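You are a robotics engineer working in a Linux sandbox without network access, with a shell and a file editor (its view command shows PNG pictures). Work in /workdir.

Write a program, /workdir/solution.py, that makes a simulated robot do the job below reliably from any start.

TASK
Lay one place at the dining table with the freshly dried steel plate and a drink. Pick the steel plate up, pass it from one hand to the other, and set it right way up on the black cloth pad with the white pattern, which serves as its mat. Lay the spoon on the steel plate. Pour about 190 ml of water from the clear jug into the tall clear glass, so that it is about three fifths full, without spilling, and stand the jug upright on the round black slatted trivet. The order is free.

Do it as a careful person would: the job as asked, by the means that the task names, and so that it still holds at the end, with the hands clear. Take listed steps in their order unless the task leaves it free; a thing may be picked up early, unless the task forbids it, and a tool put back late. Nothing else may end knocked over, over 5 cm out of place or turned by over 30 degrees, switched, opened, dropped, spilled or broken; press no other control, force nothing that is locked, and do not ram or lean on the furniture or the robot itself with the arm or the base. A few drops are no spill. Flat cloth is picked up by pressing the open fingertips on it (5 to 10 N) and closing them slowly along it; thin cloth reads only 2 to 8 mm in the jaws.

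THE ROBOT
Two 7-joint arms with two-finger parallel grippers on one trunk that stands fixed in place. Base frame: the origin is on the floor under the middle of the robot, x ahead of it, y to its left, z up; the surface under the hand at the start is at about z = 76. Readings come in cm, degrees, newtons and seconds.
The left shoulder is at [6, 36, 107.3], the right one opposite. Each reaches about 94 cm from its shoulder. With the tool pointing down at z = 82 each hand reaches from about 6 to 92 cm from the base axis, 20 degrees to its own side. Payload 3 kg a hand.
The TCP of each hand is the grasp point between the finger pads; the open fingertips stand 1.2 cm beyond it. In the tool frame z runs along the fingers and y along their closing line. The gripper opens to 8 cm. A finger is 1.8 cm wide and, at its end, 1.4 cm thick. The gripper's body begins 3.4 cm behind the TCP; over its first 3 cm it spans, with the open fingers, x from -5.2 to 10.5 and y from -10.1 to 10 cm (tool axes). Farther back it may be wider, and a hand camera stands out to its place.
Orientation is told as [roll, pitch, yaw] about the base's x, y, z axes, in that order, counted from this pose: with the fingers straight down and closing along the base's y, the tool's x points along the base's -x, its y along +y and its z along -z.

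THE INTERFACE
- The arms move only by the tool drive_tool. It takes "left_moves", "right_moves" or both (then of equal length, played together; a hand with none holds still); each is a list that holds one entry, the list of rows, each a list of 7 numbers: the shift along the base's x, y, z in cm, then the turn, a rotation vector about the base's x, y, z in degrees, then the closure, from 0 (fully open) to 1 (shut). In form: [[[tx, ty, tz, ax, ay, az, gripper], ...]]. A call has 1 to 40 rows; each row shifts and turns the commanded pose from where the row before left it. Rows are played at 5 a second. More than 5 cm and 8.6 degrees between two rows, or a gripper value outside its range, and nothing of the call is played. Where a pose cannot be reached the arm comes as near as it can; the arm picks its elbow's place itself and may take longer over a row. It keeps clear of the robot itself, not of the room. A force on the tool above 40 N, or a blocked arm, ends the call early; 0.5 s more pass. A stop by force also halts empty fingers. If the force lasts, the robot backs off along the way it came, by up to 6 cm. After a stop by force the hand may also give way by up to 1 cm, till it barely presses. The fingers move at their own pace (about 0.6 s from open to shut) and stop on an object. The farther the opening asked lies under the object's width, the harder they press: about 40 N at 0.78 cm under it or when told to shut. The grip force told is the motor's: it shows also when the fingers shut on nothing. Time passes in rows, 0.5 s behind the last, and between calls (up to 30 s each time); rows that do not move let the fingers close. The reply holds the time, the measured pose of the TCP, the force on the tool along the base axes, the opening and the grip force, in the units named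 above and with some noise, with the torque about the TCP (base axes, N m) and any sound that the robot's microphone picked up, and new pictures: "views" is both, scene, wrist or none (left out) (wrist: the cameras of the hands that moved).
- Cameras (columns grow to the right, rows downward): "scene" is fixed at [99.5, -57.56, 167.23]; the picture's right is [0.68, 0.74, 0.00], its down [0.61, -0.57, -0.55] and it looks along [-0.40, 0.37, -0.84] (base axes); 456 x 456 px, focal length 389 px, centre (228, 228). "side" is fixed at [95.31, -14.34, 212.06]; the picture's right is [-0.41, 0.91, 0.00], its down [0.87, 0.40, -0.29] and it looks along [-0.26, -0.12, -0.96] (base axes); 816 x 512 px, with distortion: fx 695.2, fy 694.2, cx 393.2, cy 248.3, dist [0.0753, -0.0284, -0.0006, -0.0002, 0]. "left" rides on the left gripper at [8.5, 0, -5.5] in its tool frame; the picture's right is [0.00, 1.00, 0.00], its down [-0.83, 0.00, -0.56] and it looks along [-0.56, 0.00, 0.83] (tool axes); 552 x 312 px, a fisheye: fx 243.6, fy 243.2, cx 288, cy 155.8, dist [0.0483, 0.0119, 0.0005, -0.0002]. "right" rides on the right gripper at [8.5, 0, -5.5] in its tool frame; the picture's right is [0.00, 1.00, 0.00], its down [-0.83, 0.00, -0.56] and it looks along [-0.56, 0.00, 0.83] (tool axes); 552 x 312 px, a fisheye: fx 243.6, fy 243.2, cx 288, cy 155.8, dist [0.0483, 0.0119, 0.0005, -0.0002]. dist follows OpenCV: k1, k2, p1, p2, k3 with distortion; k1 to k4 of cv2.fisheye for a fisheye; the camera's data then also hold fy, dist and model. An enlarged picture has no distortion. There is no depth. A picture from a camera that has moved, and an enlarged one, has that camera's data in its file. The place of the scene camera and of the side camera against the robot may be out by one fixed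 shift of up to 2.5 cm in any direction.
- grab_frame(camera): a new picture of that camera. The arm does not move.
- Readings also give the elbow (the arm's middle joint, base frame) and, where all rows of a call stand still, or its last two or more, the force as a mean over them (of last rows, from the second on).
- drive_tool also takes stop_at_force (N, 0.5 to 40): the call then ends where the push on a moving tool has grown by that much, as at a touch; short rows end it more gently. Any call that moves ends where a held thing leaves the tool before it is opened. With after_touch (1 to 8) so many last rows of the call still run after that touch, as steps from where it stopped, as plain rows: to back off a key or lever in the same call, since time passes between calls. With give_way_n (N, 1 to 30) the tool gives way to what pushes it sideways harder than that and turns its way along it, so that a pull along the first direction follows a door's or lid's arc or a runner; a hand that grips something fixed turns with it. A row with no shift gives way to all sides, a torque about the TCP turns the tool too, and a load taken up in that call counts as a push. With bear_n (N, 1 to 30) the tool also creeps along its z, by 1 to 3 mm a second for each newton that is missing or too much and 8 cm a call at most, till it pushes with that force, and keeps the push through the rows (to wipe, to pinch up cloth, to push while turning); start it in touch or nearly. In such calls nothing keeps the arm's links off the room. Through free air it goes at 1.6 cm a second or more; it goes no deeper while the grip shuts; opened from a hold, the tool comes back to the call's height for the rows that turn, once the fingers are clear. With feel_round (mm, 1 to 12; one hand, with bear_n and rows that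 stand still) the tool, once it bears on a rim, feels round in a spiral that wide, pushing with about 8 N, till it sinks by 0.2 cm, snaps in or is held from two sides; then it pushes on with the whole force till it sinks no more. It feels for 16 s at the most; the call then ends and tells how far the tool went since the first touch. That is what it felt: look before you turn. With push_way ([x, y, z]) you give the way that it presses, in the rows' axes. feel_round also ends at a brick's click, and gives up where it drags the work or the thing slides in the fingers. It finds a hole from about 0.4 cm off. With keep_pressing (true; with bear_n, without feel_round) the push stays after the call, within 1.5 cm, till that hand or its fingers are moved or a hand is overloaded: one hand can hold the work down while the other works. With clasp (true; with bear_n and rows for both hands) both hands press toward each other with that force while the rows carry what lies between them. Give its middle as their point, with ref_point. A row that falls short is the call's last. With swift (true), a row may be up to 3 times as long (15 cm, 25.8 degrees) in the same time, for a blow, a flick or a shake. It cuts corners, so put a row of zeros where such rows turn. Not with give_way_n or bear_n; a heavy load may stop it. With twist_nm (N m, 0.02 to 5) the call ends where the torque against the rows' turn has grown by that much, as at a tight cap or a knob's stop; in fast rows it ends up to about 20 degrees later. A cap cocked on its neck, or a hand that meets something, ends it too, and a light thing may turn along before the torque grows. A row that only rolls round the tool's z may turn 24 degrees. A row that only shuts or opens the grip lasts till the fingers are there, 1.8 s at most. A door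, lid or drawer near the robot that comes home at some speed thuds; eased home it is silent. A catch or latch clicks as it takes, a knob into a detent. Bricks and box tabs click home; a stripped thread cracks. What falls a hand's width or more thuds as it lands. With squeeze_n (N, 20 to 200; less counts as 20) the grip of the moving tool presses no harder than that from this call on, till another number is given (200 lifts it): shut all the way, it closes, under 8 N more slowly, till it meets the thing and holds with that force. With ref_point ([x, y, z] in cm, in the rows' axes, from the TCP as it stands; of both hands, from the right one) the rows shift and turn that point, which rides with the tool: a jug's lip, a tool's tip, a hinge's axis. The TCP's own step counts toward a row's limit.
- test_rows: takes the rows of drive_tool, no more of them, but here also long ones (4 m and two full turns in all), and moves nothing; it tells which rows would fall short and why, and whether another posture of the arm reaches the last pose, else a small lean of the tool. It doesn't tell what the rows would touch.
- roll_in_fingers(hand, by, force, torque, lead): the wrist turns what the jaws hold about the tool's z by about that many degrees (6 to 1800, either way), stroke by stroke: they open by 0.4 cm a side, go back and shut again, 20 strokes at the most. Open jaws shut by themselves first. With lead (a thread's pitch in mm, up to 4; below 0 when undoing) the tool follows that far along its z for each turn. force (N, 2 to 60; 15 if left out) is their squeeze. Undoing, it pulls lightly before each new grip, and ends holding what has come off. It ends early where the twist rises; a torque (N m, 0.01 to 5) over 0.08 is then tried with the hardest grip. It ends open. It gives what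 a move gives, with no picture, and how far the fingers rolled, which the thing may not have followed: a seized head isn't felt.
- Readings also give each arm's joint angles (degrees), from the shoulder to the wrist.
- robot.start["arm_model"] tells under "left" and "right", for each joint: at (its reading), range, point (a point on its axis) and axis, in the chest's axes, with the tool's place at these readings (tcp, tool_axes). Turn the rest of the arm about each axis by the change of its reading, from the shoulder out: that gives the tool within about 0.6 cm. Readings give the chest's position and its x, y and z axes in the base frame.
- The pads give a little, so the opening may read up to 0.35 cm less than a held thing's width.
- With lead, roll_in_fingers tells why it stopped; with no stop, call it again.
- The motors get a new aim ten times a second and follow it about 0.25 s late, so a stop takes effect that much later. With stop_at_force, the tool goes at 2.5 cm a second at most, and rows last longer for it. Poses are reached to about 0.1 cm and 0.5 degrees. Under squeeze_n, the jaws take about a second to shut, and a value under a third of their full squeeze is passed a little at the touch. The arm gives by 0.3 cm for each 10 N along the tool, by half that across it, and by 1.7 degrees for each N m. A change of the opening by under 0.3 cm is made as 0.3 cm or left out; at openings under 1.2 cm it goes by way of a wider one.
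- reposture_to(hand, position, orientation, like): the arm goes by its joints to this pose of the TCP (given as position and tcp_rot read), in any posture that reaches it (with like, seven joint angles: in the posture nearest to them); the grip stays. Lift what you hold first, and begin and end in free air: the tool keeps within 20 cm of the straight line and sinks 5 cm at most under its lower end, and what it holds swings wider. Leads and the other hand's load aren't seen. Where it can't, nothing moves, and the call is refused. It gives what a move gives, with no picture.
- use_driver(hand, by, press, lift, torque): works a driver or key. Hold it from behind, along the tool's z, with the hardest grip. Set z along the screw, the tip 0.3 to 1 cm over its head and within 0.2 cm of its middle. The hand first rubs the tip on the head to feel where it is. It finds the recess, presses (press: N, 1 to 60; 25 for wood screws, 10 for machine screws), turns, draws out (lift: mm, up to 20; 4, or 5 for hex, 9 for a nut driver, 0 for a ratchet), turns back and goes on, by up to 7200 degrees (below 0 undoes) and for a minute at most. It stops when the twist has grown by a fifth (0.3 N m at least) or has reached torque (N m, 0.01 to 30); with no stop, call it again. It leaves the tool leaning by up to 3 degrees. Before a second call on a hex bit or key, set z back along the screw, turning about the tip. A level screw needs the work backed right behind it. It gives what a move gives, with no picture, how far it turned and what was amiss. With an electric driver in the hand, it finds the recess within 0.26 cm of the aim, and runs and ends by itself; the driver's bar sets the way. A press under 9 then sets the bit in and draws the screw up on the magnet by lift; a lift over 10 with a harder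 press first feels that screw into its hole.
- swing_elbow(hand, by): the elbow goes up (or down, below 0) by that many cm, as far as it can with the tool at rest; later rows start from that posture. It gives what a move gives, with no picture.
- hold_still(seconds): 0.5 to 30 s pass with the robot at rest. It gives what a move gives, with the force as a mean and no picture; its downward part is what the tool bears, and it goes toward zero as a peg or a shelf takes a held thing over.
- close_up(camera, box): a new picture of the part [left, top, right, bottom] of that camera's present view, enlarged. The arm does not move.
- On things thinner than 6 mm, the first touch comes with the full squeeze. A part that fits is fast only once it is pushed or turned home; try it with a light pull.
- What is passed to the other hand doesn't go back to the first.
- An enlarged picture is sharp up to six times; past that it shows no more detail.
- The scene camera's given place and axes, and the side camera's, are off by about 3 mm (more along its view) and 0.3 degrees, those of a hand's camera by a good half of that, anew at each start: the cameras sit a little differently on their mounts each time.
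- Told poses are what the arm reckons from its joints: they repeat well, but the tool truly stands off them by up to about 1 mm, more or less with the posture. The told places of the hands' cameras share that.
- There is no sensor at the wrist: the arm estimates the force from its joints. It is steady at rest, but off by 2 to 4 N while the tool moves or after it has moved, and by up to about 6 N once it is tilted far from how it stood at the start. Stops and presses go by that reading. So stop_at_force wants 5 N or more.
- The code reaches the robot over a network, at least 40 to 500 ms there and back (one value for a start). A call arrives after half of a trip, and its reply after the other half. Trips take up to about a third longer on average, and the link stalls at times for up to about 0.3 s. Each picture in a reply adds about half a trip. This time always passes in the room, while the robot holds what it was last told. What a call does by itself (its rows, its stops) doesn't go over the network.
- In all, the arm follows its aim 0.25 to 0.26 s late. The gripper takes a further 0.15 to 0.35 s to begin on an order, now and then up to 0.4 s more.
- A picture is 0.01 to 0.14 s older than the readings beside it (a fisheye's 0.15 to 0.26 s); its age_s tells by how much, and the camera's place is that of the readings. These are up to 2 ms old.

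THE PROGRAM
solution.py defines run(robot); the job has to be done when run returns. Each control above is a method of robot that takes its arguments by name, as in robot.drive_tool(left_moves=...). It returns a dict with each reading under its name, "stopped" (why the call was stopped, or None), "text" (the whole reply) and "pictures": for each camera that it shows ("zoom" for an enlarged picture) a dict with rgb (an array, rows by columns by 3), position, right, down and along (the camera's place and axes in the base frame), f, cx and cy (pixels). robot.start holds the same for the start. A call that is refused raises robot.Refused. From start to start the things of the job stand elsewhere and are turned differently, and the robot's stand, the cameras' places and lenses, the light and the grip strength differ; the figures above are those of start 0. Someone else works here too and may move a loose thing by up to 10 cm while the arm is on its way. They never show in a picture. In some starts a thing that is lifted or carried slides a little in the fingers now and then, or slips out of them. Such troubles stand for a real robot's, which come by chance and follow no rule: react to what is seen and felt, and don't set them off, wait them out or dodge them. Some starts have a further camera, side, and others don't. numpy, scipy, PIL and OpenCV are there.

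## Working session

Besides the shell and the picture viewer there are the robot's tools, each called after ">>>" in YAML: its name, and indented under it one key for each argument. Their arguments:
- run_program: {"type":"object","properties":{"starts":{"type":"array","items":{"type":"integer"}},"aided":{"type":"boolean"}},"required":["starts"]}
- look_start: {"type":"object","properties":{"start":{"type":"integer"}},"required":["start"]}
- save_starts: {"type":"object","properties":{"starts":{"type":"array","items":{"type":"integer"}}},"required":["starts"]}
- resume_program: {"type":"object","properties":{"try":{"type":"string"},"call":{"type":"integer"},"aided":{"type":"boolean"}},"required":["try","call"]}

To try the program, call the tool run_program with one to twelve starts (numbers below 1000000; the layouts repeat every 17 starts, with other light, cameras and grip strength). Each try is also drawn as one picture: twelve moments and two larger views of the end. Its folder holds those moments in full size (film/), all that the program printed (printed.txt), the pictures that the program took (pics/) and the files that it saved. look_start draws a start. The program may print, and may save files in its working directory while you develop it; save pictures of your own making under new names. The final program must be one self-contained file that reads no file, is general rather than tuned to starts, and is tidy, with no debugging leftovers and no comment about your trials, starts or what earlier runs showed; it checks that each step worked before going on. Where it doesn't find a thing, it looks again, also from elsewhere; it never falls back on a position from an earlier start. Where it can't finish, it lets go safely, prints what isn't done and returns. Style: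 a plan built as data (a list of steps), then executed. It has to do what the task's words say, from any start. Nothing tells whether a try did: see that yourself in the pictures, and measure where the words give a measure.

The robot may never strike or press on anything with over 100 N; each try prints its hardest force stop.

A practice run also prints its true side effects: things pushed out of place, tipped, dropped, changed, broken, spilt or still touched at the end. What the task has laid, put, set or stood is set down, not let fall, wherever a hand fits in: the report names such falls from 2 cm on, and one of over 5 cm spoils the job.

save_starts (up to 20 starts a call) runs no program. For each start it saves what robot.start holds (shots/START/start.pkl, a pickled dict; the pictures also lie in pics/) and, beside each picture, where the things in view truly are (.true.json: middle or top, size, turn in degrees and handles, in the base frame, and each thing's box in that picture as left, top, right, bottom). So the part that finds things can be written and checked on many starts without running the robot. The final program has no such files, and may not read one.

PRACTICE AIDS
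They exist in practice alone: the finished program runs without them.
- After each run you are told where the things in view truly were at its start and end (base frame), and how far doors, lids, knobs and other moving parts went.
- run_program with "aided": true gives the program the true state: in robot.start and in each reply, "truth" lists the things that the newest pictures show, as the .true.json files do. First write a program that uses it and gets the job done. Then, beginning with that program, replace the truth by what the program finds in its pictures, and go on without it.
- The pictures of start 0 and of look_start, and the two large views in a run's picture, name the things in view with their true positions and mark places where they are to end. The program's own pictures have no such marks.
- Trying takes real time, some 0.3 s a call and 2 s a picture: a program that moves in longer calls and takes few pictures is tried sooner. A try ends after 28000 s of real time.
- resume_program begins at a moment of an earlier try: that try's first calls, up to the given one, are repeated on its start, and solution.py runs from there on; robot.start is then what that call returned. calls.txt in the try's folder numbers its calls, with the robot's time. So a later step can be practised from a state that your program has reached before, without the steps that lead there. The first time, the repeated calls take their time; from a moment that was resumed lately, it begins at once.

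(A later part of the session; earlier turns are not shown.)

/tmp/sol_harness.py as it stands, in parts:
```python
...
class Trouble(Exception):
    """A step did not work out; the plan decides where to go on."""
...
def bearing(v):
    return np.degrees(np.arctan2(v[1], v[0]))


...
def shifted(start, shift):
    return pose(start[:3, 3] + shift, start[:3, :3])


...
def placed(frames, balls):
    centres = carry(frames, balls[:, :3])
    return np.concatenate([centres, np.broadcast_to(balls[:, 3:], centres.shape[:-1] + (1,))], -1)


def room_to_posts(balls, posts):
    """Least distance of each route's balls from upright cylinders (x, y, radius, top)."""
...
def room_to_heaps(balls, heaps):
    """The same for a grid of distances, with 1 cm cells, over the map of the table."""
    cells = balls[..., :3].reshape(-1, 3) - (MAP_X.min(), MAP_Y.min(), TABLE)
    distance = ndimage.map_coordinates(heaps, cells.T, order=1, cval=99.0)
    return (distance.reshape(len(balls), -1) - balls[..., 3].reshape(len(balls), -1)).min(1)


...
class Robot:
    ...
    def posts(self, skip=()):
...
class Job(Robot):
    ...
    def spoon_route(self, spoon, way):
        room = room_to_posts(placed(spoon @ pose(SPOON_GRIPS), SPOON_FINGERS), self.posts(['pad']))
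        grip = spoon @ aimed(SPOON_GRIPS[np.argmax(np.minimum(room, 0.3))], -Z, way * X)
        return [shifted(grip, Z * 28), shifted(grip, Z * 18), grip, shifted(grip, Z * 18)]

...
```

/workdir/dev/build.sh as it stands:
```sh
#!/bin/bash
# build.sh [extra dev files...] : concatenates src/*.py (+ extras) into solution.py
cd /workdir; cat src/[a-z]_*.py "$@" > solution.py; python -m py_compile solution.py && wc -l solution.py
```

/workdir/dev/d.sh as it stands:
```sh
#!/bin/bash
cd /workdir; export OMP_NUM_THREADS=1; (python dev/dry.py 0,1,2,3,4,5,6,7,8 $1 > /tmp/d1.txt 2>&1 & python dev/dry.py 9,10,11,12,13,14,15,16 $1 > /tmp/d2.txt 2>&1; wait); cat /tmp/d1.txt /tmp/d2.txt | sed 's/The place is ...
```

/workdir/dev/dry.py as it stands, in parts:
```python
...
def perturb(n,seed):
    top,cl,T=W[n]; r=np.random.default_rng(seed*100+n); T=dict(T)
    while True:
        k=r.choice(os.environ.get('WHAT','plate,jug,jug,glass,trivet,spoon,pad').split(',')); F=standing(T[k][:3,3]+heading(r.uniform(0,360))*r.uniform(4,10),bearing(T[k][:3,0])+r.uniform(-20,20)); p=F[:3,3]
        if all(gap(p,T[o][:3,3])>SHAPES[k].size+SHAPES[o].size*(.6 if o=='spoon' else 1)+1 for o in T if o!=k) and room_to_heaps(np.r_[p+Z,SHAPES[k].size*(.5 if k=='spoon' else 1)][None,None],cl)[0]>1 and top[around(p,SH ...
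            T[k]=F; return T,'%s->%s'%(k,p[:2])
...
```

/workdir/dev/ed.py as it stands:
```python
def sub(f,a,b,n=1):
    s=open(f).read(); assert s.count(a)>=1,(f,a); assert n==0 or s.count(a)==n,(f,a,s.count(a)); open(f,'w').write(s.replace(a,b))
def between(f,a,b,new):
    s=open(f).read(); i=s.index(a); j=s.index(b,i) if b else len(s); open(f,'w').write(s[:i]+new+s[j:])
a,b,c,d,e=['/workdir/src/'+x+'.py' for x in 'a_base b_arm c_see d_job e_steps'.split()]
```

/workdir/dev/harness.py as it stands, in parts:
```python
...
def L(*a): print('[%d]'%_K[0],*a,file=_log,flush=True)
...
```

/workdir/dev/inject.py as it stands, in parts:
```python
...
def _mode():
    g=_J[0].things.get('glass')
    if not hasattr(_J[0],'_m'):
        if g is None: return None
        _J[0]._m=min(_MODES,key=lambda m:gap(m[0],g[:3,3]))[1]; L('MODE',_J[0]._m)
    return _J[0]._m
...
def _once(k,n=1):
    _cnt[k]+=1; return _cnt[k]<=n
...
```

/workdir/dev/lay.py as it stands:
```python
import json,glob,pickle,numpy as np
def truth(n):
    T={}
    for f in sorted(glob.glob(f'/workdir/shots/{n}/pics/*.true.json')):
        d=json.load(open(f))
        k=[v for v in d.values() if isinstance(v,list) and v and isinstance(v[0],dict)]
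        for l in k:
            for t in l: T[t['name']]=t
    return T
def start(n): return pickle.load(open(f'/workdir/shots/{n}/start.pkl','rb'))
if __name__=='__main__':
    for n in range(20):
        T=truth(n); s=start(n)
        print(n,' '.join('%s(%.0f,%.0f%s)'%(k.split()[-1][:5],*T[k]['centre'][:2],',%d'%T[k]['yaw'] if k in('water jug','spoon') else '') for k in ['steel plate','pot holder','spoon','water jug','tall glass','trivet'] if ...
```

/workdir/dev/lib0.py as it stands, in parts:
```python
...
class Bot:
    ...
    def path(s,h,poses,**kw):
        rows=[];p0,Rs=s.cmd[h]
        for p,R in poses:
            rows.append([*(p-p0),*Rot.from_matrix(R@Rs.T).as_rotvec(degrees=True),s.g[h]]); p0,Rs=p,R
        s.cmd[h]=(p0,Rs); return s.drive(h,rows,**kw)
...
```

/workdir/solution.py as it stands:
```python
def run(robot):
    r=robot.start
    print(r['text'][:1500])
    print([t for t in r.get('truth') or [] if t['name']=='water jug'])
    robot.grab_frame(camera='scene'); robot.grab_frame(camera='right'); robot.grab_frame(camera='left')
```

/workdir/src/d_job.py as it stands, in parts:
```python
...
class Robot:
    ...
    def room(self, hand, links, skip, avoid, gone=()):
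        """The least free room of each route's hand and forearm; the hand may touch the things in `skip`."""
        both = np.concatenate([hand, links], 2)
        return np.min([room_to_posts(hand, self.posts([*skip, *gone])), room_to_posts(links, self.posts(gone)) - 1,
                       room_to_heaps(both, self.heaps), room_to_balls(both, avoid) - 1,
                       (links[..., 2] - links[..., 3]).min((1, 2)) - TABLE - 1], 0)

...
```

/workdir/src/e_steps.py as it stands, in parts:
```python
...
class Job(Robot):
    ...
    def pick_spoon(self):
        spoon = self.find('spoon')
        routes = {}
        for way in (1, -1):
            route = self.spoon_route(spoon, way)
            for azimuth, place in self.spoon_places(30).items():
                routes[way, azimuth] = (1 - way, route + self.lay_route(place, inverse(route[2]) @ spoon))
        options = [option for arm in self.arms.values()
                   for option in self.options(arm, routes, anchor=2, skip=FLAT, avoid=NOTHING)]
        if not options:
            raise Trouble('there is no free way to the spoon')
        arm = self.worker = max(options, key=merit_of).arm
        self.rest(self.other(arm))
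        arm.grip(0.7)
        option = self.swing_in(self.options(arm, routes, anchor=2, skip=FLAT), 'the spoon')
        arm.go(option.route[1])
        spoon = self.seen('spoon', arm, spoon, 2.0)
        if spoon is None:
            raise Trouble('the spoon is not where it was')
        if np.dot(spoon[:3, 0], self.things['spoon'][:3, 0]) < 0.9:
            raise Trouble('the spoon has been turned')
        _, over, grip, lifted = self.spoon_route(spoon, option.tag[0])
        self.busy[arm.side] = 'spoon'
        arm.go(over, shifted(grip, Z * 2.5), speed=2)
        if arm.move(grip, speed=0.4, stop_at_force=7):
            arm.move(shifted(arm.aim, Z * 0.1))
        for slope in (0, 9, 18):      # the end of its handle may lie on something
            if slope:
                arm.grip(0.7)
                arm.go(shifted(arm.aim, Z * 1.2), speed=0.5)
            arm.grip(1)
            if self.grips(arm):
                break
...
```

```bash
cd /workdir; cat dev/inj.sh; cat dev/inj*.py | head -120; cat dev/dry.py
```

```text
#!/bin/bash
# inj.sh layout:mode ... 
cd /workdir; M=$(python - "$@" <<'P'
import sys; sys.path.insert(0,'/workdir/dev'); import lay
print([(lay.truth(int(a.split(':')[0]))['tall glass']['centre'][:2],a.split(':')[1]) for a in sys.argv[1:]])
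P
); sed "s/MODES_HERE/$M/" dev/inject.py > /tmp/inj.py; grep _MODES= /tmp/inj.py; dev/build.sh dev/harness.py /tmp/inj.py

# ---- dev: fault injection, mode by layout (glass position)
_MODES=MODES_HERE
def _mode():
    g=_J[0].things.get('glass')
    if not hasattr(_J[0],'_m'):
        if g is None: return None
        _J[0]._m=min(_MODES,key=lambda m:gap(m[0],g[:3,3]))[1]; L('MODE',_J[0]._m)
    return _J[0]._m
_cnt=Counter()
def _once(k,n=1):
    _cnt[k]+=1; return _cnt[k]<=n
def _inj(f):
    @functools.wraps(f)
    def g(job):
        m,n=_mode() or '',f.__name__
        if 'A' in m and n=='set_plate' and _once('A',3): L('INJ A'); raise Trouble('injected')
        if 'B' in m and n=='pass_plate' and _once('B',4): L('INJ B'); raise Trouble('injected')
        if 'C' in m and n=='lay_spoon' and _once('C',3): L('INJ C'); raise Trouble('injected')
        if 'D' in m and n=='lay_spoon' and _once('D'):
            L('INJ D'); a=job.worker; a.go(shifted(a.aim,-Z*8)); a.grip(0.5); a.grip(1)
        if 'E' in m and n=='pass_plate' and _once('E'):
            L('INJ E'); a=job.worker; a.grip(0.5); a.go(shifted(a.aim,Z*3)); a.grip(1)
        if 'F' in m and n=='set_plate' and _once('F'):
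            L('INJ F'); a=job.worker; a.go(shifted(a.aim,-Z*8)); a.grip(0.5); a.go(backed(a.aim,2)); a.grip(1)
        if 'G' in m and n=='set_plate' and _once('G'):
            L('INJ G'); job.rest(job.other(job.worker)); job.lower_plate(job.plate_goal()+vec(0,6,0)); job.find('plate'); return
        if 'H' in m and n=='stand_jug' and _once('H',3): L('INJ H'); raise Trouble('injected')
        if 'L' in m and n=='pick_jug': JUG_PINCHES[:]=[JUG_PINCHES[-1]]*2
        if 'T' in m and n=='pick_jug': Job.turn_options.__defaults__=(range(-60,61,15),)
        if 'K' in m and n=='set_plate' and _once('K'):
            L('INJ K'); job.rest(job.other(job.worker)); job.lower_plate(job.plate_goal()+vec(0,-10,-1)); job.find('plate'); return
        if 'R' in m and n=='lay_spoon' and _once('R'):
            L('INJ R'); a=job.worker; S=a.aim@job.held[a.side].frame; p=a.aim[:3,3]; a.go(pose(p+Z*3,turn(S[:3,0]*70)@a.aim[:3,:3])); a.go(shifted(a.aim,-Z*6)); a.grip(0.2); a.grip(1); job.check_holds()
        if 'S' in m and n=='lay_spoon' and _once('S'):
            L('INJ S'); a=job.worker; a.go(shifted(a.aim,vec(0,3.5,-14))); a.grip(0.6); a.go(shifted(a.aim,Z*5)); a.grip(1); job.check_holds()
        if 'V' in m and n=='lay_spoon' and _once('V'):
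            L('INJ V'); a=job.worker; a.go(shifted(a.aim,vec(3,-7,-10))); a.grip(0.6); a.go(shifted(a.aim,Z*5)); a.grip(1); job.check_holds()
        return f(job)
    return g
PLAN=[p._replace(action=_inj(p.action)) for p in PLAN]
"""Dry run of the planner with own kinematics, perception = truth.  dry.py [layouts] [seed] """
import sys,time,os,copy; sys.path.insert(0,'/workdir/dev'); from ds import *; import lay
G=source(); globals().update(G)
np.set_printoptions(suppress=True,precision=1,linewidth=200)
N={'plate':'steel plate','trivet':'trivet','pad':'pot holder','jug':'water jug','glass':'tall glass','spoon':'spoon'}
def tf(T,n):
    o=T[N[n]]; yaw=o.get('yaw',0); return standing(vec(*o['centre'][:2],76)-(2.2*heading(yaw) if n=='jug' else 0),yaw)
def world():
    if not os.path.exists('/workdir/dev/world.pkl'):
        W={}
        for n,d in sets():
            top,cl=table_top([View(p) for t,p,_,_ in d if t.startswith('survey_')])
            W.setdefault(n%17,(top,cl,{k:tf(d[-1][2],k) for k in N}))
        pickle.dump(W,open('/workdir/dev/world.pkl','wb'))
    return pickle.load(open('/workdir/dev/world.pkl','rb'))
class Fake:
    class Refused(Exception): pass
    def __init__(s,n): s.start=s.rep=lay.start(n); s.rep['stopped']=None; s.rep['text']=''; s.rows=0
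    def put(s,side,q):
        a=s.job.arms[side]; T=a.forward(q[None])[0][0]; s.rep=dict(s.rep,text='',stopped=None)
        s.rep[side+'_joint angles']=np.degrees(q); s.rep[side+'_position']=T[:3,3]
        with warnings.catch_warnings():
            warnings.simplefilter('ignore'); s.rep[side+'_tcp_rot']=Rotation.from_matrix(T[:3,:3]@FINGERS_DOWN).as_euler('xyz',degrees=True)
        return s.rep
    def follow(s,k):
        side='left' if 'left_moves' in k else 'right'; a=s.job.arms[side]; keys=[a.aim]
        for r in k[side+'_moves'][0]: keys.append(pose(keys[-1][:3,3]+r[:3],turn(r[3:6])@keys[-1][:3,:3]))
        q,_,_,sl=a.track(a.joints[None],np.array(keys)[None]); return side,q[0,-1],sl[0],r[6]
    def drive_tool(s,**k):
        side,q,sl,c=s.follow(k); s.put(side,q); b=s.job.busy.get(side); s.rows+=len(k[side+'_moves'][0])
        w=8*(1-c)
        if c==1: w={'plate':2.5 if k.get('squeeze_n')==20 and side not in s.job.held else .3,'spoon':.7}.get(b,0)
        if c==1 and b=='jug': w=2.2
        if c==0 and b=='jug': w=6.4
        s.rep[side+'_gripper_width']=w
        if sl<0: s.rep['text']='out of reach'; print('   !! out of reach',side,round(sl),np.degrees(q).round())
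        return s.rep
    def test_rows(s,**k): return {'text':'fall short' if s.follow(k)[2]<0 else ''}
    def reposture_to(s,hand,like,**k): return s.put(hand,np.radians(like))
    def hold_still(s,**k): return s.rep
    def grab_frame(s,camera): return s.start
def make(n,things=None,verbose=False):
    top,cl,T=W[n]; T=dict(things or T); fake=Fake(n)
    class J(G['Job0']):
        def __init__(s,r): super().__init__(r); fake.job=s; G['water_in']=s.water; s.table,s.heaps=top,cl; s.things=dict(T); s.ways=[]
        def find_things(s): s.rest(s.arms['left'])
        def seen(s,name,arm,near,*a,**k): return near
        def confirm(s,name,arm,*a): return s.things[name]
        def lower_jug(s,o): s.ways.append('down %s %s %.0f'%(o.arm.side[0],np.round(o.tag),o.merit)); super().lower_jug(o)
        def way_for(s,w,*a):
            o=super().way_for(w,*a)
            if w.__name__[0]=='p': s.ways.append('pour %s %.0f'%(o.tag,o.merit))
            return o
        def find_if_in_view(s,name,arm):
            if not s.views_of(arm, s.place(name) + Z * SHAPES[name].level, SHAPES[name].size): s.ways.append('NOVIEW '+name)
            super().find_if_in_view(name,arm)
        def check_still_there(s,name,arm):
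            o=s.views_of(arm, s.place(name) + Z * SHAPES[name].level, SHAPES[name].size); s.ways.append('hover %s'%(('%s %.0f'%(o[0].tag,o[0].merit)) if o else 'NOVIEW'))
            super().check_still_there(name,arm)
        def survey(s,*a): return []
        def seen_in_hand(s,*a,**k): return True
        def snap(s,*a,**k): return None
        def check_spoon(s,arm): pass
        def water(s,*a,**k):
            a_=s.worker; s.most=max(getattr(s,'most',0),np.degrees(np.arccos(min(1,(a_.aim@s.held[a_.side].frame)[2,2])))); return max(0,(s.most-73)*27)
        def swing_in(s,o,what):
            r=super().swing_in(o,what)
            if not what.startswith(('look','rest')): s.ways.append('%s:%s %s %.0f/%d'%(what.split()[-1],r.arm.side[0],r.tag,r.merit,len(o)))
            return r
    return fake,J
W=world(); G['Job0']=G['Job']; PLAN0=list(G['PLAN'])
def perturb(n,seed):
    top,cl,T=W[n]; r=np.random.default_rng(seed*100+n); T=dict(T)
    while True:
        k=r.choice(os.environ.get('WHAT','plate,jug,jug,glass,trivet,spoon,pad').split(',')); F=standing(T[k][:3,3]+heading(r.uniform(0,360))*r.uniform(4,10),bearing(T[k][:3,0])+r.uniform(-20,20)); p=F[:3,3]
        if all(gap(p,T[o][:3,3])>SHAPES[k].size+SHAPES[o].size*(.6 if o=='spoon' else 1)+1 for o in T if o!=k) and room_to_heaps(np.r_[p+Z,SHAPES[k].size*(.5 if k=='spoon' else 1)][None,None],cl)[0]>1 and top[around(p,SHAPES[k].size*.5)].all():
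            T[k]=F; return T,'%s->%s'%(k,p[:2])
def mix(n,seed):
    top,cl,T0=W[n]; r=np.random.default_rng(seed*100+n)
    while True:
        T=dict(T0)
        for k in ('plate','jug','glass','trivet'):
            m=r.integers(17) if k!='jug' or seed<200 else r.choice([2,4,6,8,10]); F=W[m][2][k]; p=F[:3,3]-W[m][2]['pad'][:3,3]+T0['pad'][:3,3]; yaw=bearing(F[:3,0])
            if k=='glass' or abs(wrap(yaw+90))>.5 or (k=='jug' and m==8):
                p=p+np.r_[r.normal(0,2.5 if k!='plate' else 1,2),0]; yaw=r.uniform(0,360)
            T[k]=standing(p,yaw)
        def ok(k):
            p=T[k][:3,3]
            return (all(gap(p,T[o][:3,3])>SHAPES[k].size+SHAPES[o].size*(.6 if o=='spoon' else 1)+(2 if o!='pad' else 0) for o in T if o!=k) and room_to_heaps(np.r_[p+Z,SHAPES[k].size][None,None],cl)[0]>0 and top[around(p,SHAPES[k].size*.5)].all()
                    and p[0]<{'trivet':92.5}.get(k,95) and (k=='jug' or gap(p,T['jug'][:3,3]+8.5*T['jug'][:3,0])>SHAPES[k].size+4))
        if all(map(ok,('plate','jug','glass','trivet'))) and (seed<102 or gap(T['glass'][:3,3],T['jug'][:3,3])>13.2 and gap(T['glass'][:3,3],T['trivet'][:3,3])>15.4):
            return T,'s%d '%seed+' '.join('%s(%.0f,%.0f%s)'%(k,*T[k][:2,3],',%.0f'%bearing(T[k][:3,0]) if k=='jug' else '') for k in ('plate','pad','jug','glass','trivet'))
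def dry(n,seed=0,only=None):
    T,note=(mix if seed>=100 else perturb)(n,seed) if seed else (None,'')
    fake,J=make(n,T); G['Job']=J; t=time.time()
    G['PLAN'][:]=[p._replace(action=getattr(J,p.action.__name__),tries=min(p.tries,int(os.environ.get('TRIES',1)))) for p in PLAN0 if not only or p.action.__name__ in only]
    print('%2d'%n,note,end=' ')
    G["run"](fake); print('     ',' | '.join(fake.job.ways),'%.0fs'%(time.time()-t),flush=True); return fake
def explain(d,top=6):
    s=d['self']; sl,room=d['slack'],d['room']; arm=d['arm']
    for i in np.argsort(-(np.minimum(sl,12)/4+np.minimum(room,2)))[:top]:
        h=d['hand'][i:i+1]; lk=arm.track(d['joints'][i:i+1],d['keys'][d['numbers'][i:i+1]])[2]; ps=s.posts(d['skip']); r=[room_to_posts(h,[p])[0] for p in ps] or [99]; hp=room_to_heaps(h,s.heaps)[0]; k=int(np.argmin(r)); q=d['at_keys'][i]
        bi=np.argmin([room_to_posts(h[:,:,b:b+1],ps[k:k+1])[0] for b in range(h.shape[2])]); pi=np.argmin([room_to_posts(h[:,b:b+1],ps[k:k+1])[0] for b in range(h.shape[1])])
        print('  ',arm.side,d['tags'][d['numbers'][i]],'slack %.0f room %.1f'%(sl[i],room[i]),'heap %.1f hand %.1f'%(hp,r[k]),np.round(ps[k]),'ball',d['body'][bi],'at %d/%d'%(pi,h.shape[1]),'other %.1f'%room_to_balls(h,d['avoid'])[0],'LINK post %.1f heap %.1f oth %.1f low %.1f'%(room_to_posts(lk,s.posts())[0],room_to_heaps(lk,s.heaps)[0],room_to_balls(lk,d['avoid'])[0],(lk[...,2]-lk[...,3]).min()-76),'keyslack',arm.slack(q).round(),np.degrees(q[np.argmin(arm.slack(q))]).round())
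def at(n,facts=(),things=None):
    fake,J=make(n,things); j=J(fake); j.rest(j.arms['left']); j.rest(j.arms['right']); j.things['plate']=standing(j.plate_goal()); return j
if __name__=='__main__':
    ns=range(17) if len(sys.argv)<2 or sys.argv[1]=='all' else map(int,sys.argv[1].split(','))
    for n in ns:
        for seed in (map(int,sys.argv[2].split(',')) if len(sys.argv)>2 else [0]): dry(n,seed,os.environ.get('ONLY'))
```

```bash
cd /workdir; cat >> dev/inject.py <<'EOF'
_go=Arm.go
def _g(a,*k,**o):
    m=_mode() or ''; j=_J[0]
    if 'P' in m and j.poured>=60 and _once('P'): L('INJ P'); raise Trouble('injected')
    if 'Q' in m and j.poured>=170 and o.get('speed')==1.5 and _once('Q'): L('INJ Q'); raise Trouble('injected')
    if 'O' in m and 20<=j.poured and o.get('speed')==0.4 and _once('O'): L('INJ O'); _go(a,*k,**o); raise Trouble('injected')
    return _go(a,*k,**o)
Arm.go=_g
_mv=Arm.move
def _v(a,*k,**o):
    m=_mode() or ''; j=_J[0]
    if 'U' in m and j.poured>=170 and a.closure==0.75 and j.busy.get(a.side)=='jug' and o.get('speed')==1 and _once('U'): L('INJ U'); return None
    return _mv(a,*k,**o)
Arm.move=_v
EOF
dev/inj.sh 3:PU 5:QU 12:O
```

```text
_MODES=[([53.4, -16.8], 'PU'), ([72.4, -19.8], 'QU'), ([66.5, -29.3], 'O')]
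1797 solution.py
```

>>> run_program:
  starts: [20,22,12]
  aided: true

```text
start 20: the program ran to its end; ended at 788 s after 397 calls; force stops 0; side effects: none; picture: runs/038_start20/film.png
truly, at the start (base frame, cm): steel plate middle [44.3, -41.0, 77.4], turned 176.0 degrees; pot holder middle [38.5, -12.9, 76.9]; spoon middle [60.0, 3.0, 76.8], turned -90.0 degrees; water jug middle [68.0, -47.4, 86.5], turned -90.0 degrees; tall glass middle [53.4, -16.8, 82.3], turned -66.0 degrees; trivet middle [69.0, -11.0, 76.9], turned -90.0 degrees
truly, at the end (base frame, cm): steel plate middle [37.9, -12.9, 79.2], turned 145.0 degrees; pot holder middle [38.6, -12.9, 76.9]; spoon middle [35.7, -13.2, 79.8], turned 14.0 degrees; water jug middle [67.1, -12.5, 88.3], turned -144.0 degrees; tall glass middle [53.4, -16.8, 82.3], turned -66.0 degrees; trivet middle [69.0, -11.0, 76.9], turned -90.0 degrees
pour: injected
stand_jug: the jug has come along with the fingers
The place is laid, with 183 ml in the glass.

start 22: the program ran to its end; ended at 588 s after 381 calls; force stops 0; side effects: none; picture: runs/038_start22/film.png
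truly, at the start (base frame, cm): steel plate middle [50.1, -45.4, 77.4], turned -172.0 degrees; pot holder middle [43.5, -17.9, 76.9]; spoon middle [65.0, -2.0, 76.8], turned -90.0 degrees; water jug middle [73.0, -52.4, 86.5], turned -90.0 degrees; tall glass middle [72.4, -19.8, 82.3], turned 105.0 degrees; trivet middle [91.0, -19.3, 76.9], turned 67.0 degrees
truly, at the end (base frame, cm): steel plate middle [44.2, -17.5, 79.2], turned 178.0 degrees; pot holder middle [43.5, -17.9, 76.9]; spoon middle [42.2, -17.6, 79.8], turned -1.0 degrees; water jug middle [88.7, -19.3, 88.3], turned -179.0 degrees; tall glass middle [72.4, -19.8, 82.3], turned 105.0 degrees; trivet middle [91.0, -19.3, 76.9], turned 67.0 degrees
pour: injected
stand_jug: the jug has come along with the fingers
The place is laid, with 182 ml in the glass.

start 12: the program ran to its end; ended at 573 s after 360 calls; force stops 0; side effects: none; picture: runs/038_start12/film.png
truly, at the start (base frame, cm): steel plate middle [46.0, -38.0, 77.4], turned -90.0 degrees; pot holder middle [43.5, -12.9, 76.9]; spoon middle [65.0, 3.0, 76.8], turned -90.0 degrees; water jug middle [73.0, -47.4, 86.5], turned -90.0 degrees; tall glass middle [66.5, -29.3, 82.3], turned -108.0 degrees; trivet middle [74.0, -11.0, 76.9], turned -90.0 degrees
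truly, at the end (base frame, cm): steel plate middle [44.0, -12.8, 79.2], turned -124.0 degrees; pot holder middle [43.5, -12.9, 76.9]; spoon middle [41.8, -12.4, 79.8], turned 0.0 degrees; water jug middle [71.8, -12.0, 88.3], turned -143.0 degrees; tall glass middle [66.5, -29.3, 82.3], turned -108.0 degrees; trivet middle [74.0, -11.0, 76.9], turned -90.0 degrees
pour: injected
The place is laid, with 184 ml in the glass.
```

```bash
cd /workdir; for d in runs/038_*; do echo $d; grep -E "water|INJ|lowered|TROUBLE|MOVED|^\S+ == (pour|stand)" $d/log.txt | cut -c1-200; done
```

```text
runs/038_start12
[175] == pour t 310.3 cpu 42
[241]  water None tilt 70.5/70
[245]  water None tilt 73.1/73
[249]  water 45 tilt 75.7/75
[249] INJ O
[253]  water 74 tilt 44.1/44
[254] TROUBLE injected
[258] == pour t 418.0 cpu 45
[294]  water 126 tilt 77.7/78
[298]  water 164 tilt 79.1/79
[302]  water 185 tilt 79.6/80
[305]  water 184 tilt 44.1/44
[308] == stand_jug t 499.6 cpu 47
[350]  lowered -13.5/6.7/91.6 -12.1/6.7/88.9 -12.5/6.7/88.6 -11.8/6.7/88.3 0.0/6.7/88.3 -2.1/5.9/88.3 -3.1/5.4/88.3 -3.1/4.5/88.3 -3.1/2.0/88.3
runs/038_start20
[175] == pour t 384.5 cpu 43
[245]  water 0.0 tilt 70.2/71
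[249]  water 0.0 tilt 72.8/73
[253]  water 53 tilt 75.2/76
[257]  water 117 tilt 77.0/78
[257] INJ P
[260]  water 119 tilt 43.5/44
[261] TROUBLE injected
[265] == pour t 535.0 cpu 46
[302]  water 173 tilt 78.6/79
[306]  water 187 tilt 79.0/80
[309]  water 183 tilt 44.0/45
[312] == stand_jug t 629.0 cpu 49
[348] INJ U
[349]  lowered -2.2/6.7/91.5 -2.7/6.7/88.8 -2.2/6.7/88.5 2.5/6.7/88.3 9.3/6.7/88.3 6.7/6.0/88.3 6.7/5.4/88.3 6.7/4.4/88.3 6.7/2.0/88.3
[349] TROUBLE the jug has come along with the fingers
[352] == stand_jug t 707.1 cpu 50
[387]  lowered -2.2/6.7/91.3 -2.9/6.7/88.7 0.3/6.7/88.4 7.5/6.7/88.3 6.3/6.0/88.3 6.0/5.4/88.3 6.0/4.3/88.3 6.0/2.0/88.3
runs/038_start22
[176] == pour t 307.0 cpu 43
[245]  water None tilt 70.8/71
[249]  water None tilt 73.1/73
[253]  water 50 tilt 75.6/76
[257]  water 110 tilt 77.5/78
[261]  water 162 tilt 79.3/79
[265]  water 185 tilt 79.9/80
[265] INJ Q
[265] TROUBLE injected
[269] == pour t 426.3 cpu 46
[294]  water 182 tilt 44.1/44
[297] == stand_jug t 460.7 cpu 48
[332] INJ U
[333]  lowered -11.8/6.7/91.2 -11.7/6.7/88.5 -9.6/6.7/88.3 1.4/6.7/88.3 1.3/6.0/88.3 -1.4/5.4/88.3 -1.4/4.4/88.3 -1.3/2.0/88.3
[333] TROUBLE the jug has come along with the fingers
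[336] == stand_jug t 521.8 cpu 50
[371]  lowered -11.9/6.7/91.1 -11.8/6.7/88.4 -6.4/6.7/88.3 2.7/6.7/88.3 -0.4/6.0/88.3 -0.4/5.3/88.3 -0.4/4.3/88.3 -0.4/1.9/88.3
```

```bash
cd /workdir; sed -i "s/if c==0 and b=='jug': w=6.4/if c==0 and b=='jug' and gap(s.job.arms[side].aim[:3,3],getattr(s,'rel',(0,0)))>6: w=6.4\n        if c==0.25: s.rel=s.job.arms[side].aim[:3,3]/" dev/dry.py; WHAT=spoon TRIES=3 timeout 560 dev/d.sh 1 200 | grep -v "^      " | cut -c1-220
```

```text
 0 spoon->[73.6  7.2] pick_spoon: there is no free way to the spoon
pick_spoon: there is no free way to the spoon
pick_spoon: there is no free way to the spoon
Not done: spoon on the plate
 1 spoon->[75.8  5.9] ok
 2 spoon->[67.6 10.8] ok
 3 spoon->[57.9  7.9] ok
 4 spoon->[64.4 12.4] ok
 5 spoon->[58.6 -2.3] ok
 6 spoon->[64.2 -7.5] ok
 7 spoon->[56.4  3. ] ok
 8 spoon->[64.8 -8.1] ok
 9 spoon->[61.3 -4.5] ok
10 spoon->[76.4 -5. ] ok
11 spoon->[67.9 12.1] ok
12 spoon->[59.9  2.7] ok
13 spoon->[74.4  5.1] ok
14 spoon->[64.3 -6.8] ok
15 spoon->[60.5 -5. ] ok
16 spoon->[67.7  9.9] ok
```

```bash
cd /workdir; cat > /tmp/t1.py <<'EOF'
import os,sys; os.environ['WHAT']='spoon'; sys.path.insert(0,'/workdir/dev'); from dry import *
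T,note=perturb(0,1); print(note,{k:(v[:2,3],round(bearing(v[:3,0]))) for k,v in T.items()})
j=at(0,things=T); spoon=T['spoon']
for way in (1,-1):
    route=j.spoon_route(spoon,way); h=placed(route[2],HAND)
    print(way,'heap',room_to_heaps(h[None],j.heaps),'posts',room_to_posts(h[None],j.posts(FLAT)))
    for i,b in enumerate(h):
        r=room_to_heaps(b[None,None],j.heaps)[0]
        if r<1: print(HAND[i],b,r)
import lay; print(lay.truth(0)['bag of snacks'])
EOF
python /tmp/t1.py
```

```text
spoon->[73.6  7.2] {'plate': (array([ 53.5, -45. ]), -175), 'trivet': (array([ 88.6, -17.2]), -178), 'pad': (array([ 48.5, -17.9]), 0), 'jug': (array([ 78. , -50.2]), -90), 'glass': (array([ 80.4, -32.2]), -107), 'spoon': (array([73.6,  7.2]), -99)}
1 heap [-0.1] posts [25.4]
[-1.  -9.  -4.6  1.3] [82.7  7.  81.9  1.3] 0.08067190414648939
[ 1.  -9.  -4.6  1.3] [82.4  5.1 81.9  1.3] 0.8843038564545826
[ 0.  -4.8  0.   1.3] [78.4  6.7 77.3  1.3] -0.11531857349108399
[ 0.  -4.8 -2.3  1.3] [78.4  6.7 79.6  1.3] 0.5770253219867982
-1 heap [-0.1] posts [30.7]
[-1.   9.  -4.6  1.3] [82.4  5.1 81.9  1.3] 0.8843038564545826
[ 1.   9.  -4.6  1.3] [82.7  7.  81.9  1.3] 0.08067190414648939
[0.  4.8 0.  1.3] [78.4  6.7 77.3  1.3] -0.11531857349108399
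[ 0.   4.8 -2.3  1.3] [78.4  6.7 79.6  1.3] 0.5770253219867982Traceback (most recent call last):
  File "/tmp/t1.py", line 10, in <module>
    import lay; print(lay.truth(0)['bag of snacks'])
                      ~~~~~~~~~~~~^^^^^^^^^^^^^^^^^
KeyError: 'bag of snacks'
```

```bash
cd /workdir; cat > /tmp/e3.py <<'EOF'
import sys; sys.path.insert(0,'/workdir/dev')
from ed import *
sub(d,'''room_to_heaps(both, self.heaps), room_to_balls''','''room_to_heaps(links if 'heaps' in skip else both, self.heaps), room_to_balls''')
sub(e,'''        options = [option for arm in self.arms.values()
                   for option in self.options(arm, routes, anchor=2, skip=FLAT, avoid=NOTHING)]
        if not options:
            raise Trouble('there is no free way to the spoon')
''','''        for skip in (FLAT, [*FLAT, 'heaps']):      # where there is no other way, the hand may brush a soft heap
            options = [option for arm in self.arms.values()
                       for option in self.options(arm, routes, anchor=2, skip=skip, avoid=NOTHING)]
            if options:
                break
        else:
            raise Trouble('there is no free way to the spoon')
''')
sub(e,'''self.options(arm, routes, anchor=2, skip=FLAT), 'the spoon')''','''self.options(arm, routes, anchor=2, skip=skip), 'the spoon')''')
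sub(e,'''        arm.go(over, shifted(grip, Z * 2.5), speed=2)
''','''        arm.go(over, shifted(grip, Z * 9), speed=2)
        arm.go(shifted(grip, Z * 2.5), speed=0.5, stop_at_force=15)
''')
EOF
python3 /tmp/e3.py; dev/build.sh; python - <<'EOF'
import ast,re
s=open('/workdir/solution.py').read(); t=ast.parse(s)
names=set()
for n in ast.walk(t):
    if isinstance(n,(ast.FunctionDef,ast.ClassDef)): names.add(n.name)
    if isinstance(n,ast.Name) and isinstance(n.ctx,ast.Store): names.add(n.id)
    if isinstance(n,ast.Attribute) and isinstance(n.ctx,ast.Store): names.add(n.attr)
    if isinstance(n,ast.arg): names.add(n.arg)
    if isinstance(n,ast.alias): names.add(n.asname or n.name)
print([n for n in names if len(re.findall(r'\b'+n+r'\b',s))<2])
for f in ast.walk(t):
    if isinstance(f,ast.FunctionDef):
        st={n.id for n in ast.walk(f) if isinstance(n,ast.Name) and isinstance(n.ctx,ast.Store)}|{a.arg for a in f.args.args}
        ld={n.id for n in ast.walk(f) if isinstance(n,ast.Name) and isinstance(n.ctx,ast.Load)}
        if st-ld-{'_','self'}: print(f.name,st-ld)
L=s.split('\n'); print(sum(len(l)>120 for l in L),sum(len(l)>130 for l in L),max(map(len,L)))
for i,l in enumerate(L):
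    if len(l)>130: print(i,len(l),l)
EOF
WHAT=spoon TRIES=3 python dev/dry.py 0 1 | cut -c1-200
```

```text
1655 solution.py
[]
46 12 139
186 138 FOREARM = np.array([(0, -0.5, 0, 5.6), (0, 4.0, 0, 5.6), (0, 8.2, 0, 5.5), (0, 9.0, -5.0, 4.4), (0, 8.5, -9.5, 4.1), (0, 7.5, -14.0, 4.2),
283 133         joints, miss, balls = self.solve(np.tile(seeds, (len(goals), 1)), np.repeat(goals, len(seeds), 0), 35, 0.1 if alike else 0.3)
650 133         results.append((np.sqrt(max(match, 0) * max(rough, 0)) * (dark_line(shape.edges, frame, view) if shape.lined else 1), frame))
741 131 SPOON_GRIPS = np.array([(along, aside, 1.3) for along in (-0.2, -1.7, 1.8, -3.2) for aside in (0, 0.5, -0.5)])     # the best first
762 137 JUG_PINCHES = [aimed(vec(7.6, 0, 18.5), -Z, X), aimed(vec(7.6, 0, 18.5), -Z, -X), aimed(vec(8.0, 0, 18.8), X * sin(15) - Z * cos(15), X)]
1057 131         """Measure how the held thing sits in the hand, where it may have drooped about the pivot; False where it does not show."""
1062 133         frame, matches = max((refine(shape.edges, arm.measured @ start, views, spread, (0.6, 0.3, 0.12), pivot) for start in starts),
1184 137         keys = [standing(middle - Z * 0.35, azimuth) @ tipped(tip) @ grip @ inverse(grips[0]) @ eased for tip, eased in zip(tips, grips)]
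1207 139         option = self.swing_in(self.options(taker, self.take_routes(plate), anchor=3, skip=['pad'], avoid=giver.balls()), 'take the plate')
1231 138                     routes[side, flip, azimuth] = (abs(side - 180) / 30, [shifted(backed(grip, 10), Z * 9), backed(grip, 6), grip, *down])
1405 133         beside = {(yaw, way): (3, standing(middle + 1.8 * heading(way), yaw)) for yaw in range(0, 360, 8) for way in (100, 180, 260)}
1637 131         due = [step for step in PLAN if facts.issuperset(step.needs) and step.aim not in facts and tried[step.action] < step.tries]
 0 spoon->[73.6  7.2] The place is laid, with 185 ml in the glass.
      plate:r (240, 1) 11/24 | plate:l (180, -1, 90) 11/7 | spoon:l (-1, 150) 9/12 | jug:r -45 10/5 | handle:r ((), 1, 24) 95/1 | pour 230 14 | glass:l (300, 60, 36, -60) 25/52 | hover (-35, 42) 5 | d
```

```bash
cd /workdir; cp solution.py /tmp/before_wrap.py; for f in src/*.py; do awk -v f=$(basename $f) 'length>120{print f":"NR": "$0}' $f; done
```

```text
b_arm.py:13:                 + [(-4.0, 0, -6.5, 2.3), (5.0, 0, -8.0, 2.2), (9.1, 0, -6.8, 2.8), (0, -6.4, -12.8, 3.0), (0, 6.4, -12.8, 3.0),
b_arm.py:15: # The forearm as balls about the wrist's centre: y along the wrist's hinge, z along the forearm. It has a bracket on one side.
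b_arm.py:16: FOREARM = np.array([(0, -0.5, 0, 5.6), (0, 4.0, 0, 5.6), (0, 8.2, 0, 5.5), (0, 9.0, -5.0, 4.4), (0, 8.5, -9.5, 4.1), (0, 7.5, -14.0, 4.2),
b_arm.py:111:             seeds = np.vstack([start, np.radians([(q1, 25, -q1 / 2, 100, q5, q6, q7) for q1 in (-50, 20) for q7 in (-130, 40)
b_arm.py:113:         joints, miss, balls = self.solve(np.tile(seeds, (len(goals), 1)), np.repeat(goals, len(seeds), 0), 35, 0.1 if alike else 0.3)
b_arm.py:140:                 slack = np.minimum(slack + (99 if len(poses) == 2 else 0), self.slack(joints) - 20 * np.maximum(miss - 0.2, 0))
b_arm.py:182:             reason = reply['stopped'] or next((sign for sign in ('out of reach', 'leant on') if sign in reply['text']), None)
c_see.py:18:     radii = np.interp(np.abs(angles - 180), [0, 3, 8, 20, 35, 50, 90, 180], [6.35, 6.3, 6.05, 5.5, 5.1, 4.98, 4.9, 4.75])
c_see.py:31:     half = np.array([(8.75, 0, 1.0), (8.4, 0.95, 1.0), (7.5, 1.7, 1.0), (6.1, 2.05, 1.0), (4.7, 1.8, 1.0), (3.6, 1.05, 1.1),
c_see.py:32:                      (3.0, 0.4, 1.2), (1.5, 0.27, 1.5), (-2.0, 0.5, 1.3), (-5.0, 0.72, 0.8), (-7.3, 0.5, 0.4), (-8.7, 0, 0.2)])
c_see.py:46:     'plate': Shape(rings((11.38, 2.6, 90), (9.1, 2.3, 40), (6.9, 0.4, 30), (4.45, 0.4, 30)), 2.5, 1, 0, False, 11.5, 2.7, 0.28),
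c_see.py:114:         matches.append(sum(cv2.filter2D(field[..., c], -1, kernel[..., c], borderType=cv2.BORDER_CONSTANT) for c in (0, 1)))
c_see.py:151:         blurred = [cv2.GaussianBlur(field, (0, 0), max(0.8, blur * view.scale_at(middle))) for view, field in zip(views, fields)]
c_see.py:174:     starts = [start for n, start in enumerate(candidates(name, [view], allowed, 2, near[2, 3])) if n == 0 or start[0] > 0.15]
c_see.py:181:         results.append((np.sqrt(max(match, 0) * max(rough, 0)) * (dark_line(shape.edges, frame, view) if shape.lined else 1), frame))
c_see.py:217:         across = [sample(image, rim - reach * outward) - sample(image, rim + reach * outward) for reach in (0.1, 0.2, 0.35)]
d_job.py:25: SPOON_GRIPS = np.array([(along, aside, 1.3) for along in (-0.2, -1.7, 1.8, -3.2) for aside in (0, 0.5, -0.5)])     # the best first
d_job.py:45: # Tool poses in the jug's frame from which it is turned on the spot, by the top of its handle; the slanted one reaches farthest.
d_job.py:46: JUG_PINCHES = [aimed(vec(7.6, 0, 18.5), -Z, X), aimed(vec(7.6, 0, 18.5), -Z, -X), aimed(vec(8.0, 0, 18.8), X * sin(15) - Z * cos(15), X)]
d_job.py:62: Support = namedtuple('Support', 'name height within')    # what a thing is to end on, how high, and how near to its middle
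d_job.py:185:         merit = np.minimum(slack, 20) / 4 + 2 * np.minimum(room, 3.5) - costs[numbers] - 0.25 * np.abs(joints - start).sum(1)
d_job.py:204:             if arm.swing_to(option.route[0], option.joints[0]) and (len(option.route) == 1 or arm.reaches(*option.route[1:])):
d_job.py:288:                 routes = {more: (more, [arm.looking(target, 0, slant + more, 54 / cos(slant + more))]) for more in (0, 8, 16, 24)}
d_job.py:341:         """Measure how the held thing sits in the hand, where it may have drooped about the pivot; False where it does not show."""
d_job.py:346:         frame, matches = max((refine(shape.edges, arm.measured @ start, views, spread, (0.6, 0.3, 0.12), pivot) for start in starts),
e_steps.py:70:             if plate[2, :3] @ heading(azimuth) > -0.04:      # under the low side of a leaning plate there is no room for a finger
e_steps.py:73:                 routes[azimuth, flip] = (abs(wrap(azimuth - wanted)) / 30, route + [at_height(route[-1], offer[2, 3]), offer])
e_steps.py:109:         tips, grips = zip(*[(tip, plate_grip(min(slant, most), depth, rise, flip)) for tip, most, depth, rise in PLATE_EASED])
e_steps.py:110:         keys = [standing(middle - Z * 0.35, azimuth) @ tipped(tip) @ grip @ inverse(grips[0]) @ eased for tip, eased in zip(tips, grips)]
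e_steps.py:133:         option = self.swing_in(self.options(taker, self.take_routes(plate), anchor=3, skip=['pad'], avoid=giver.balls()), 'take the plate')
e_steps.py:157:                     routes[side, flip, azimuth] = (abs(side - 180) / 30, [shifted(backed(grip, 10), Z * 9), backed(grip, 6), grip, *down])
e_steps.py:270:         _, (match,) = refine(SHAPES['spoon'].edges, self.things['spoon'], [view], (0.6, 0.5, 0.2, 0, 1.5, 4), (0.5, 0.25, 0.1))
e_steps.py:287:                         routes[azimuth, slant, distance, roll] = (clutter + distance / 15 + abs(slant - 57) / 10, [goal])
e_steps.py:295:         """Those of the other hand's places that keep out of the way of this pouring and see the glass all through it."""
e_steps.py:303:         clear = room_to_balls(np.dstack([sights, np.tile(1 + 4 * shares, (len(sights), 1, 1))]), swept[3:].reshape(-1, 4))
e_steps.py:306:                        for i, lookout in enumerate(lookouts) if clear[i] > 0.5 and room[i] > 4], key=merit_of, reverse=True)
e_steps.py:309:         routes = {azimuth: (0, [pouring(self.things['glass'], azimuth, tilt) @ grip for tilt in (0, 30, 45, 55, 65, 78, 92)])
e_steps.py:311:         options = self.options(arm, routes, 'straight', start, 3, ['glass'], placed(inverse(grip), JUG_BALLS), NOTHING, ['jug'])
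e_steps.py:323:             routes[tag] = (cost, [shifted(tool, Z * (TABLE + CARRY_HEIGHT - frame[2, 3])), tool, clear, shifted(clear, Z * 20)])
e_steps.py:331:         beside = {(yaw, way): (3, standing(middle + 1.8 * heading(way), yaw)) for yaw in range(0, 360, 8) for way in (100, 180, 260)}
e_steps.py:364:                     routes[turns, side, height] = (cost, [shifted(backed(grip, back), Z * height), backed(grip, 7), grip, lifted])
e_steps.py:392:         options = self.turn_options(self.things['jug'], [by]) or self.turn_options(self.things['jug'], [by - 10 * np.sign(by)])
e_steps.py:402:         arm.go(*[jug @ standing((0, 0, 0), angle) @ grip for angle in np.linspace(0, option.tag, abs(option.tag) // 3 + 1)[1:]])
e_steps.py:563:         due = [step for step in PLAN if facts.issuperset(step.needs) and step.aim not in facts and tried[step.action] < step.tries]
e_steps.py:579:     missing = [goal for goal in GOALS + ['hands free'] if goal not in facts] + [f'{name} found' for name in sorted(job.unseen)]
e_steps.py:580:     print('Not done: ' + ', '.join(missing) if missing else f'The place is laid, with {job.poured:.0f} ml in the glass.')
```

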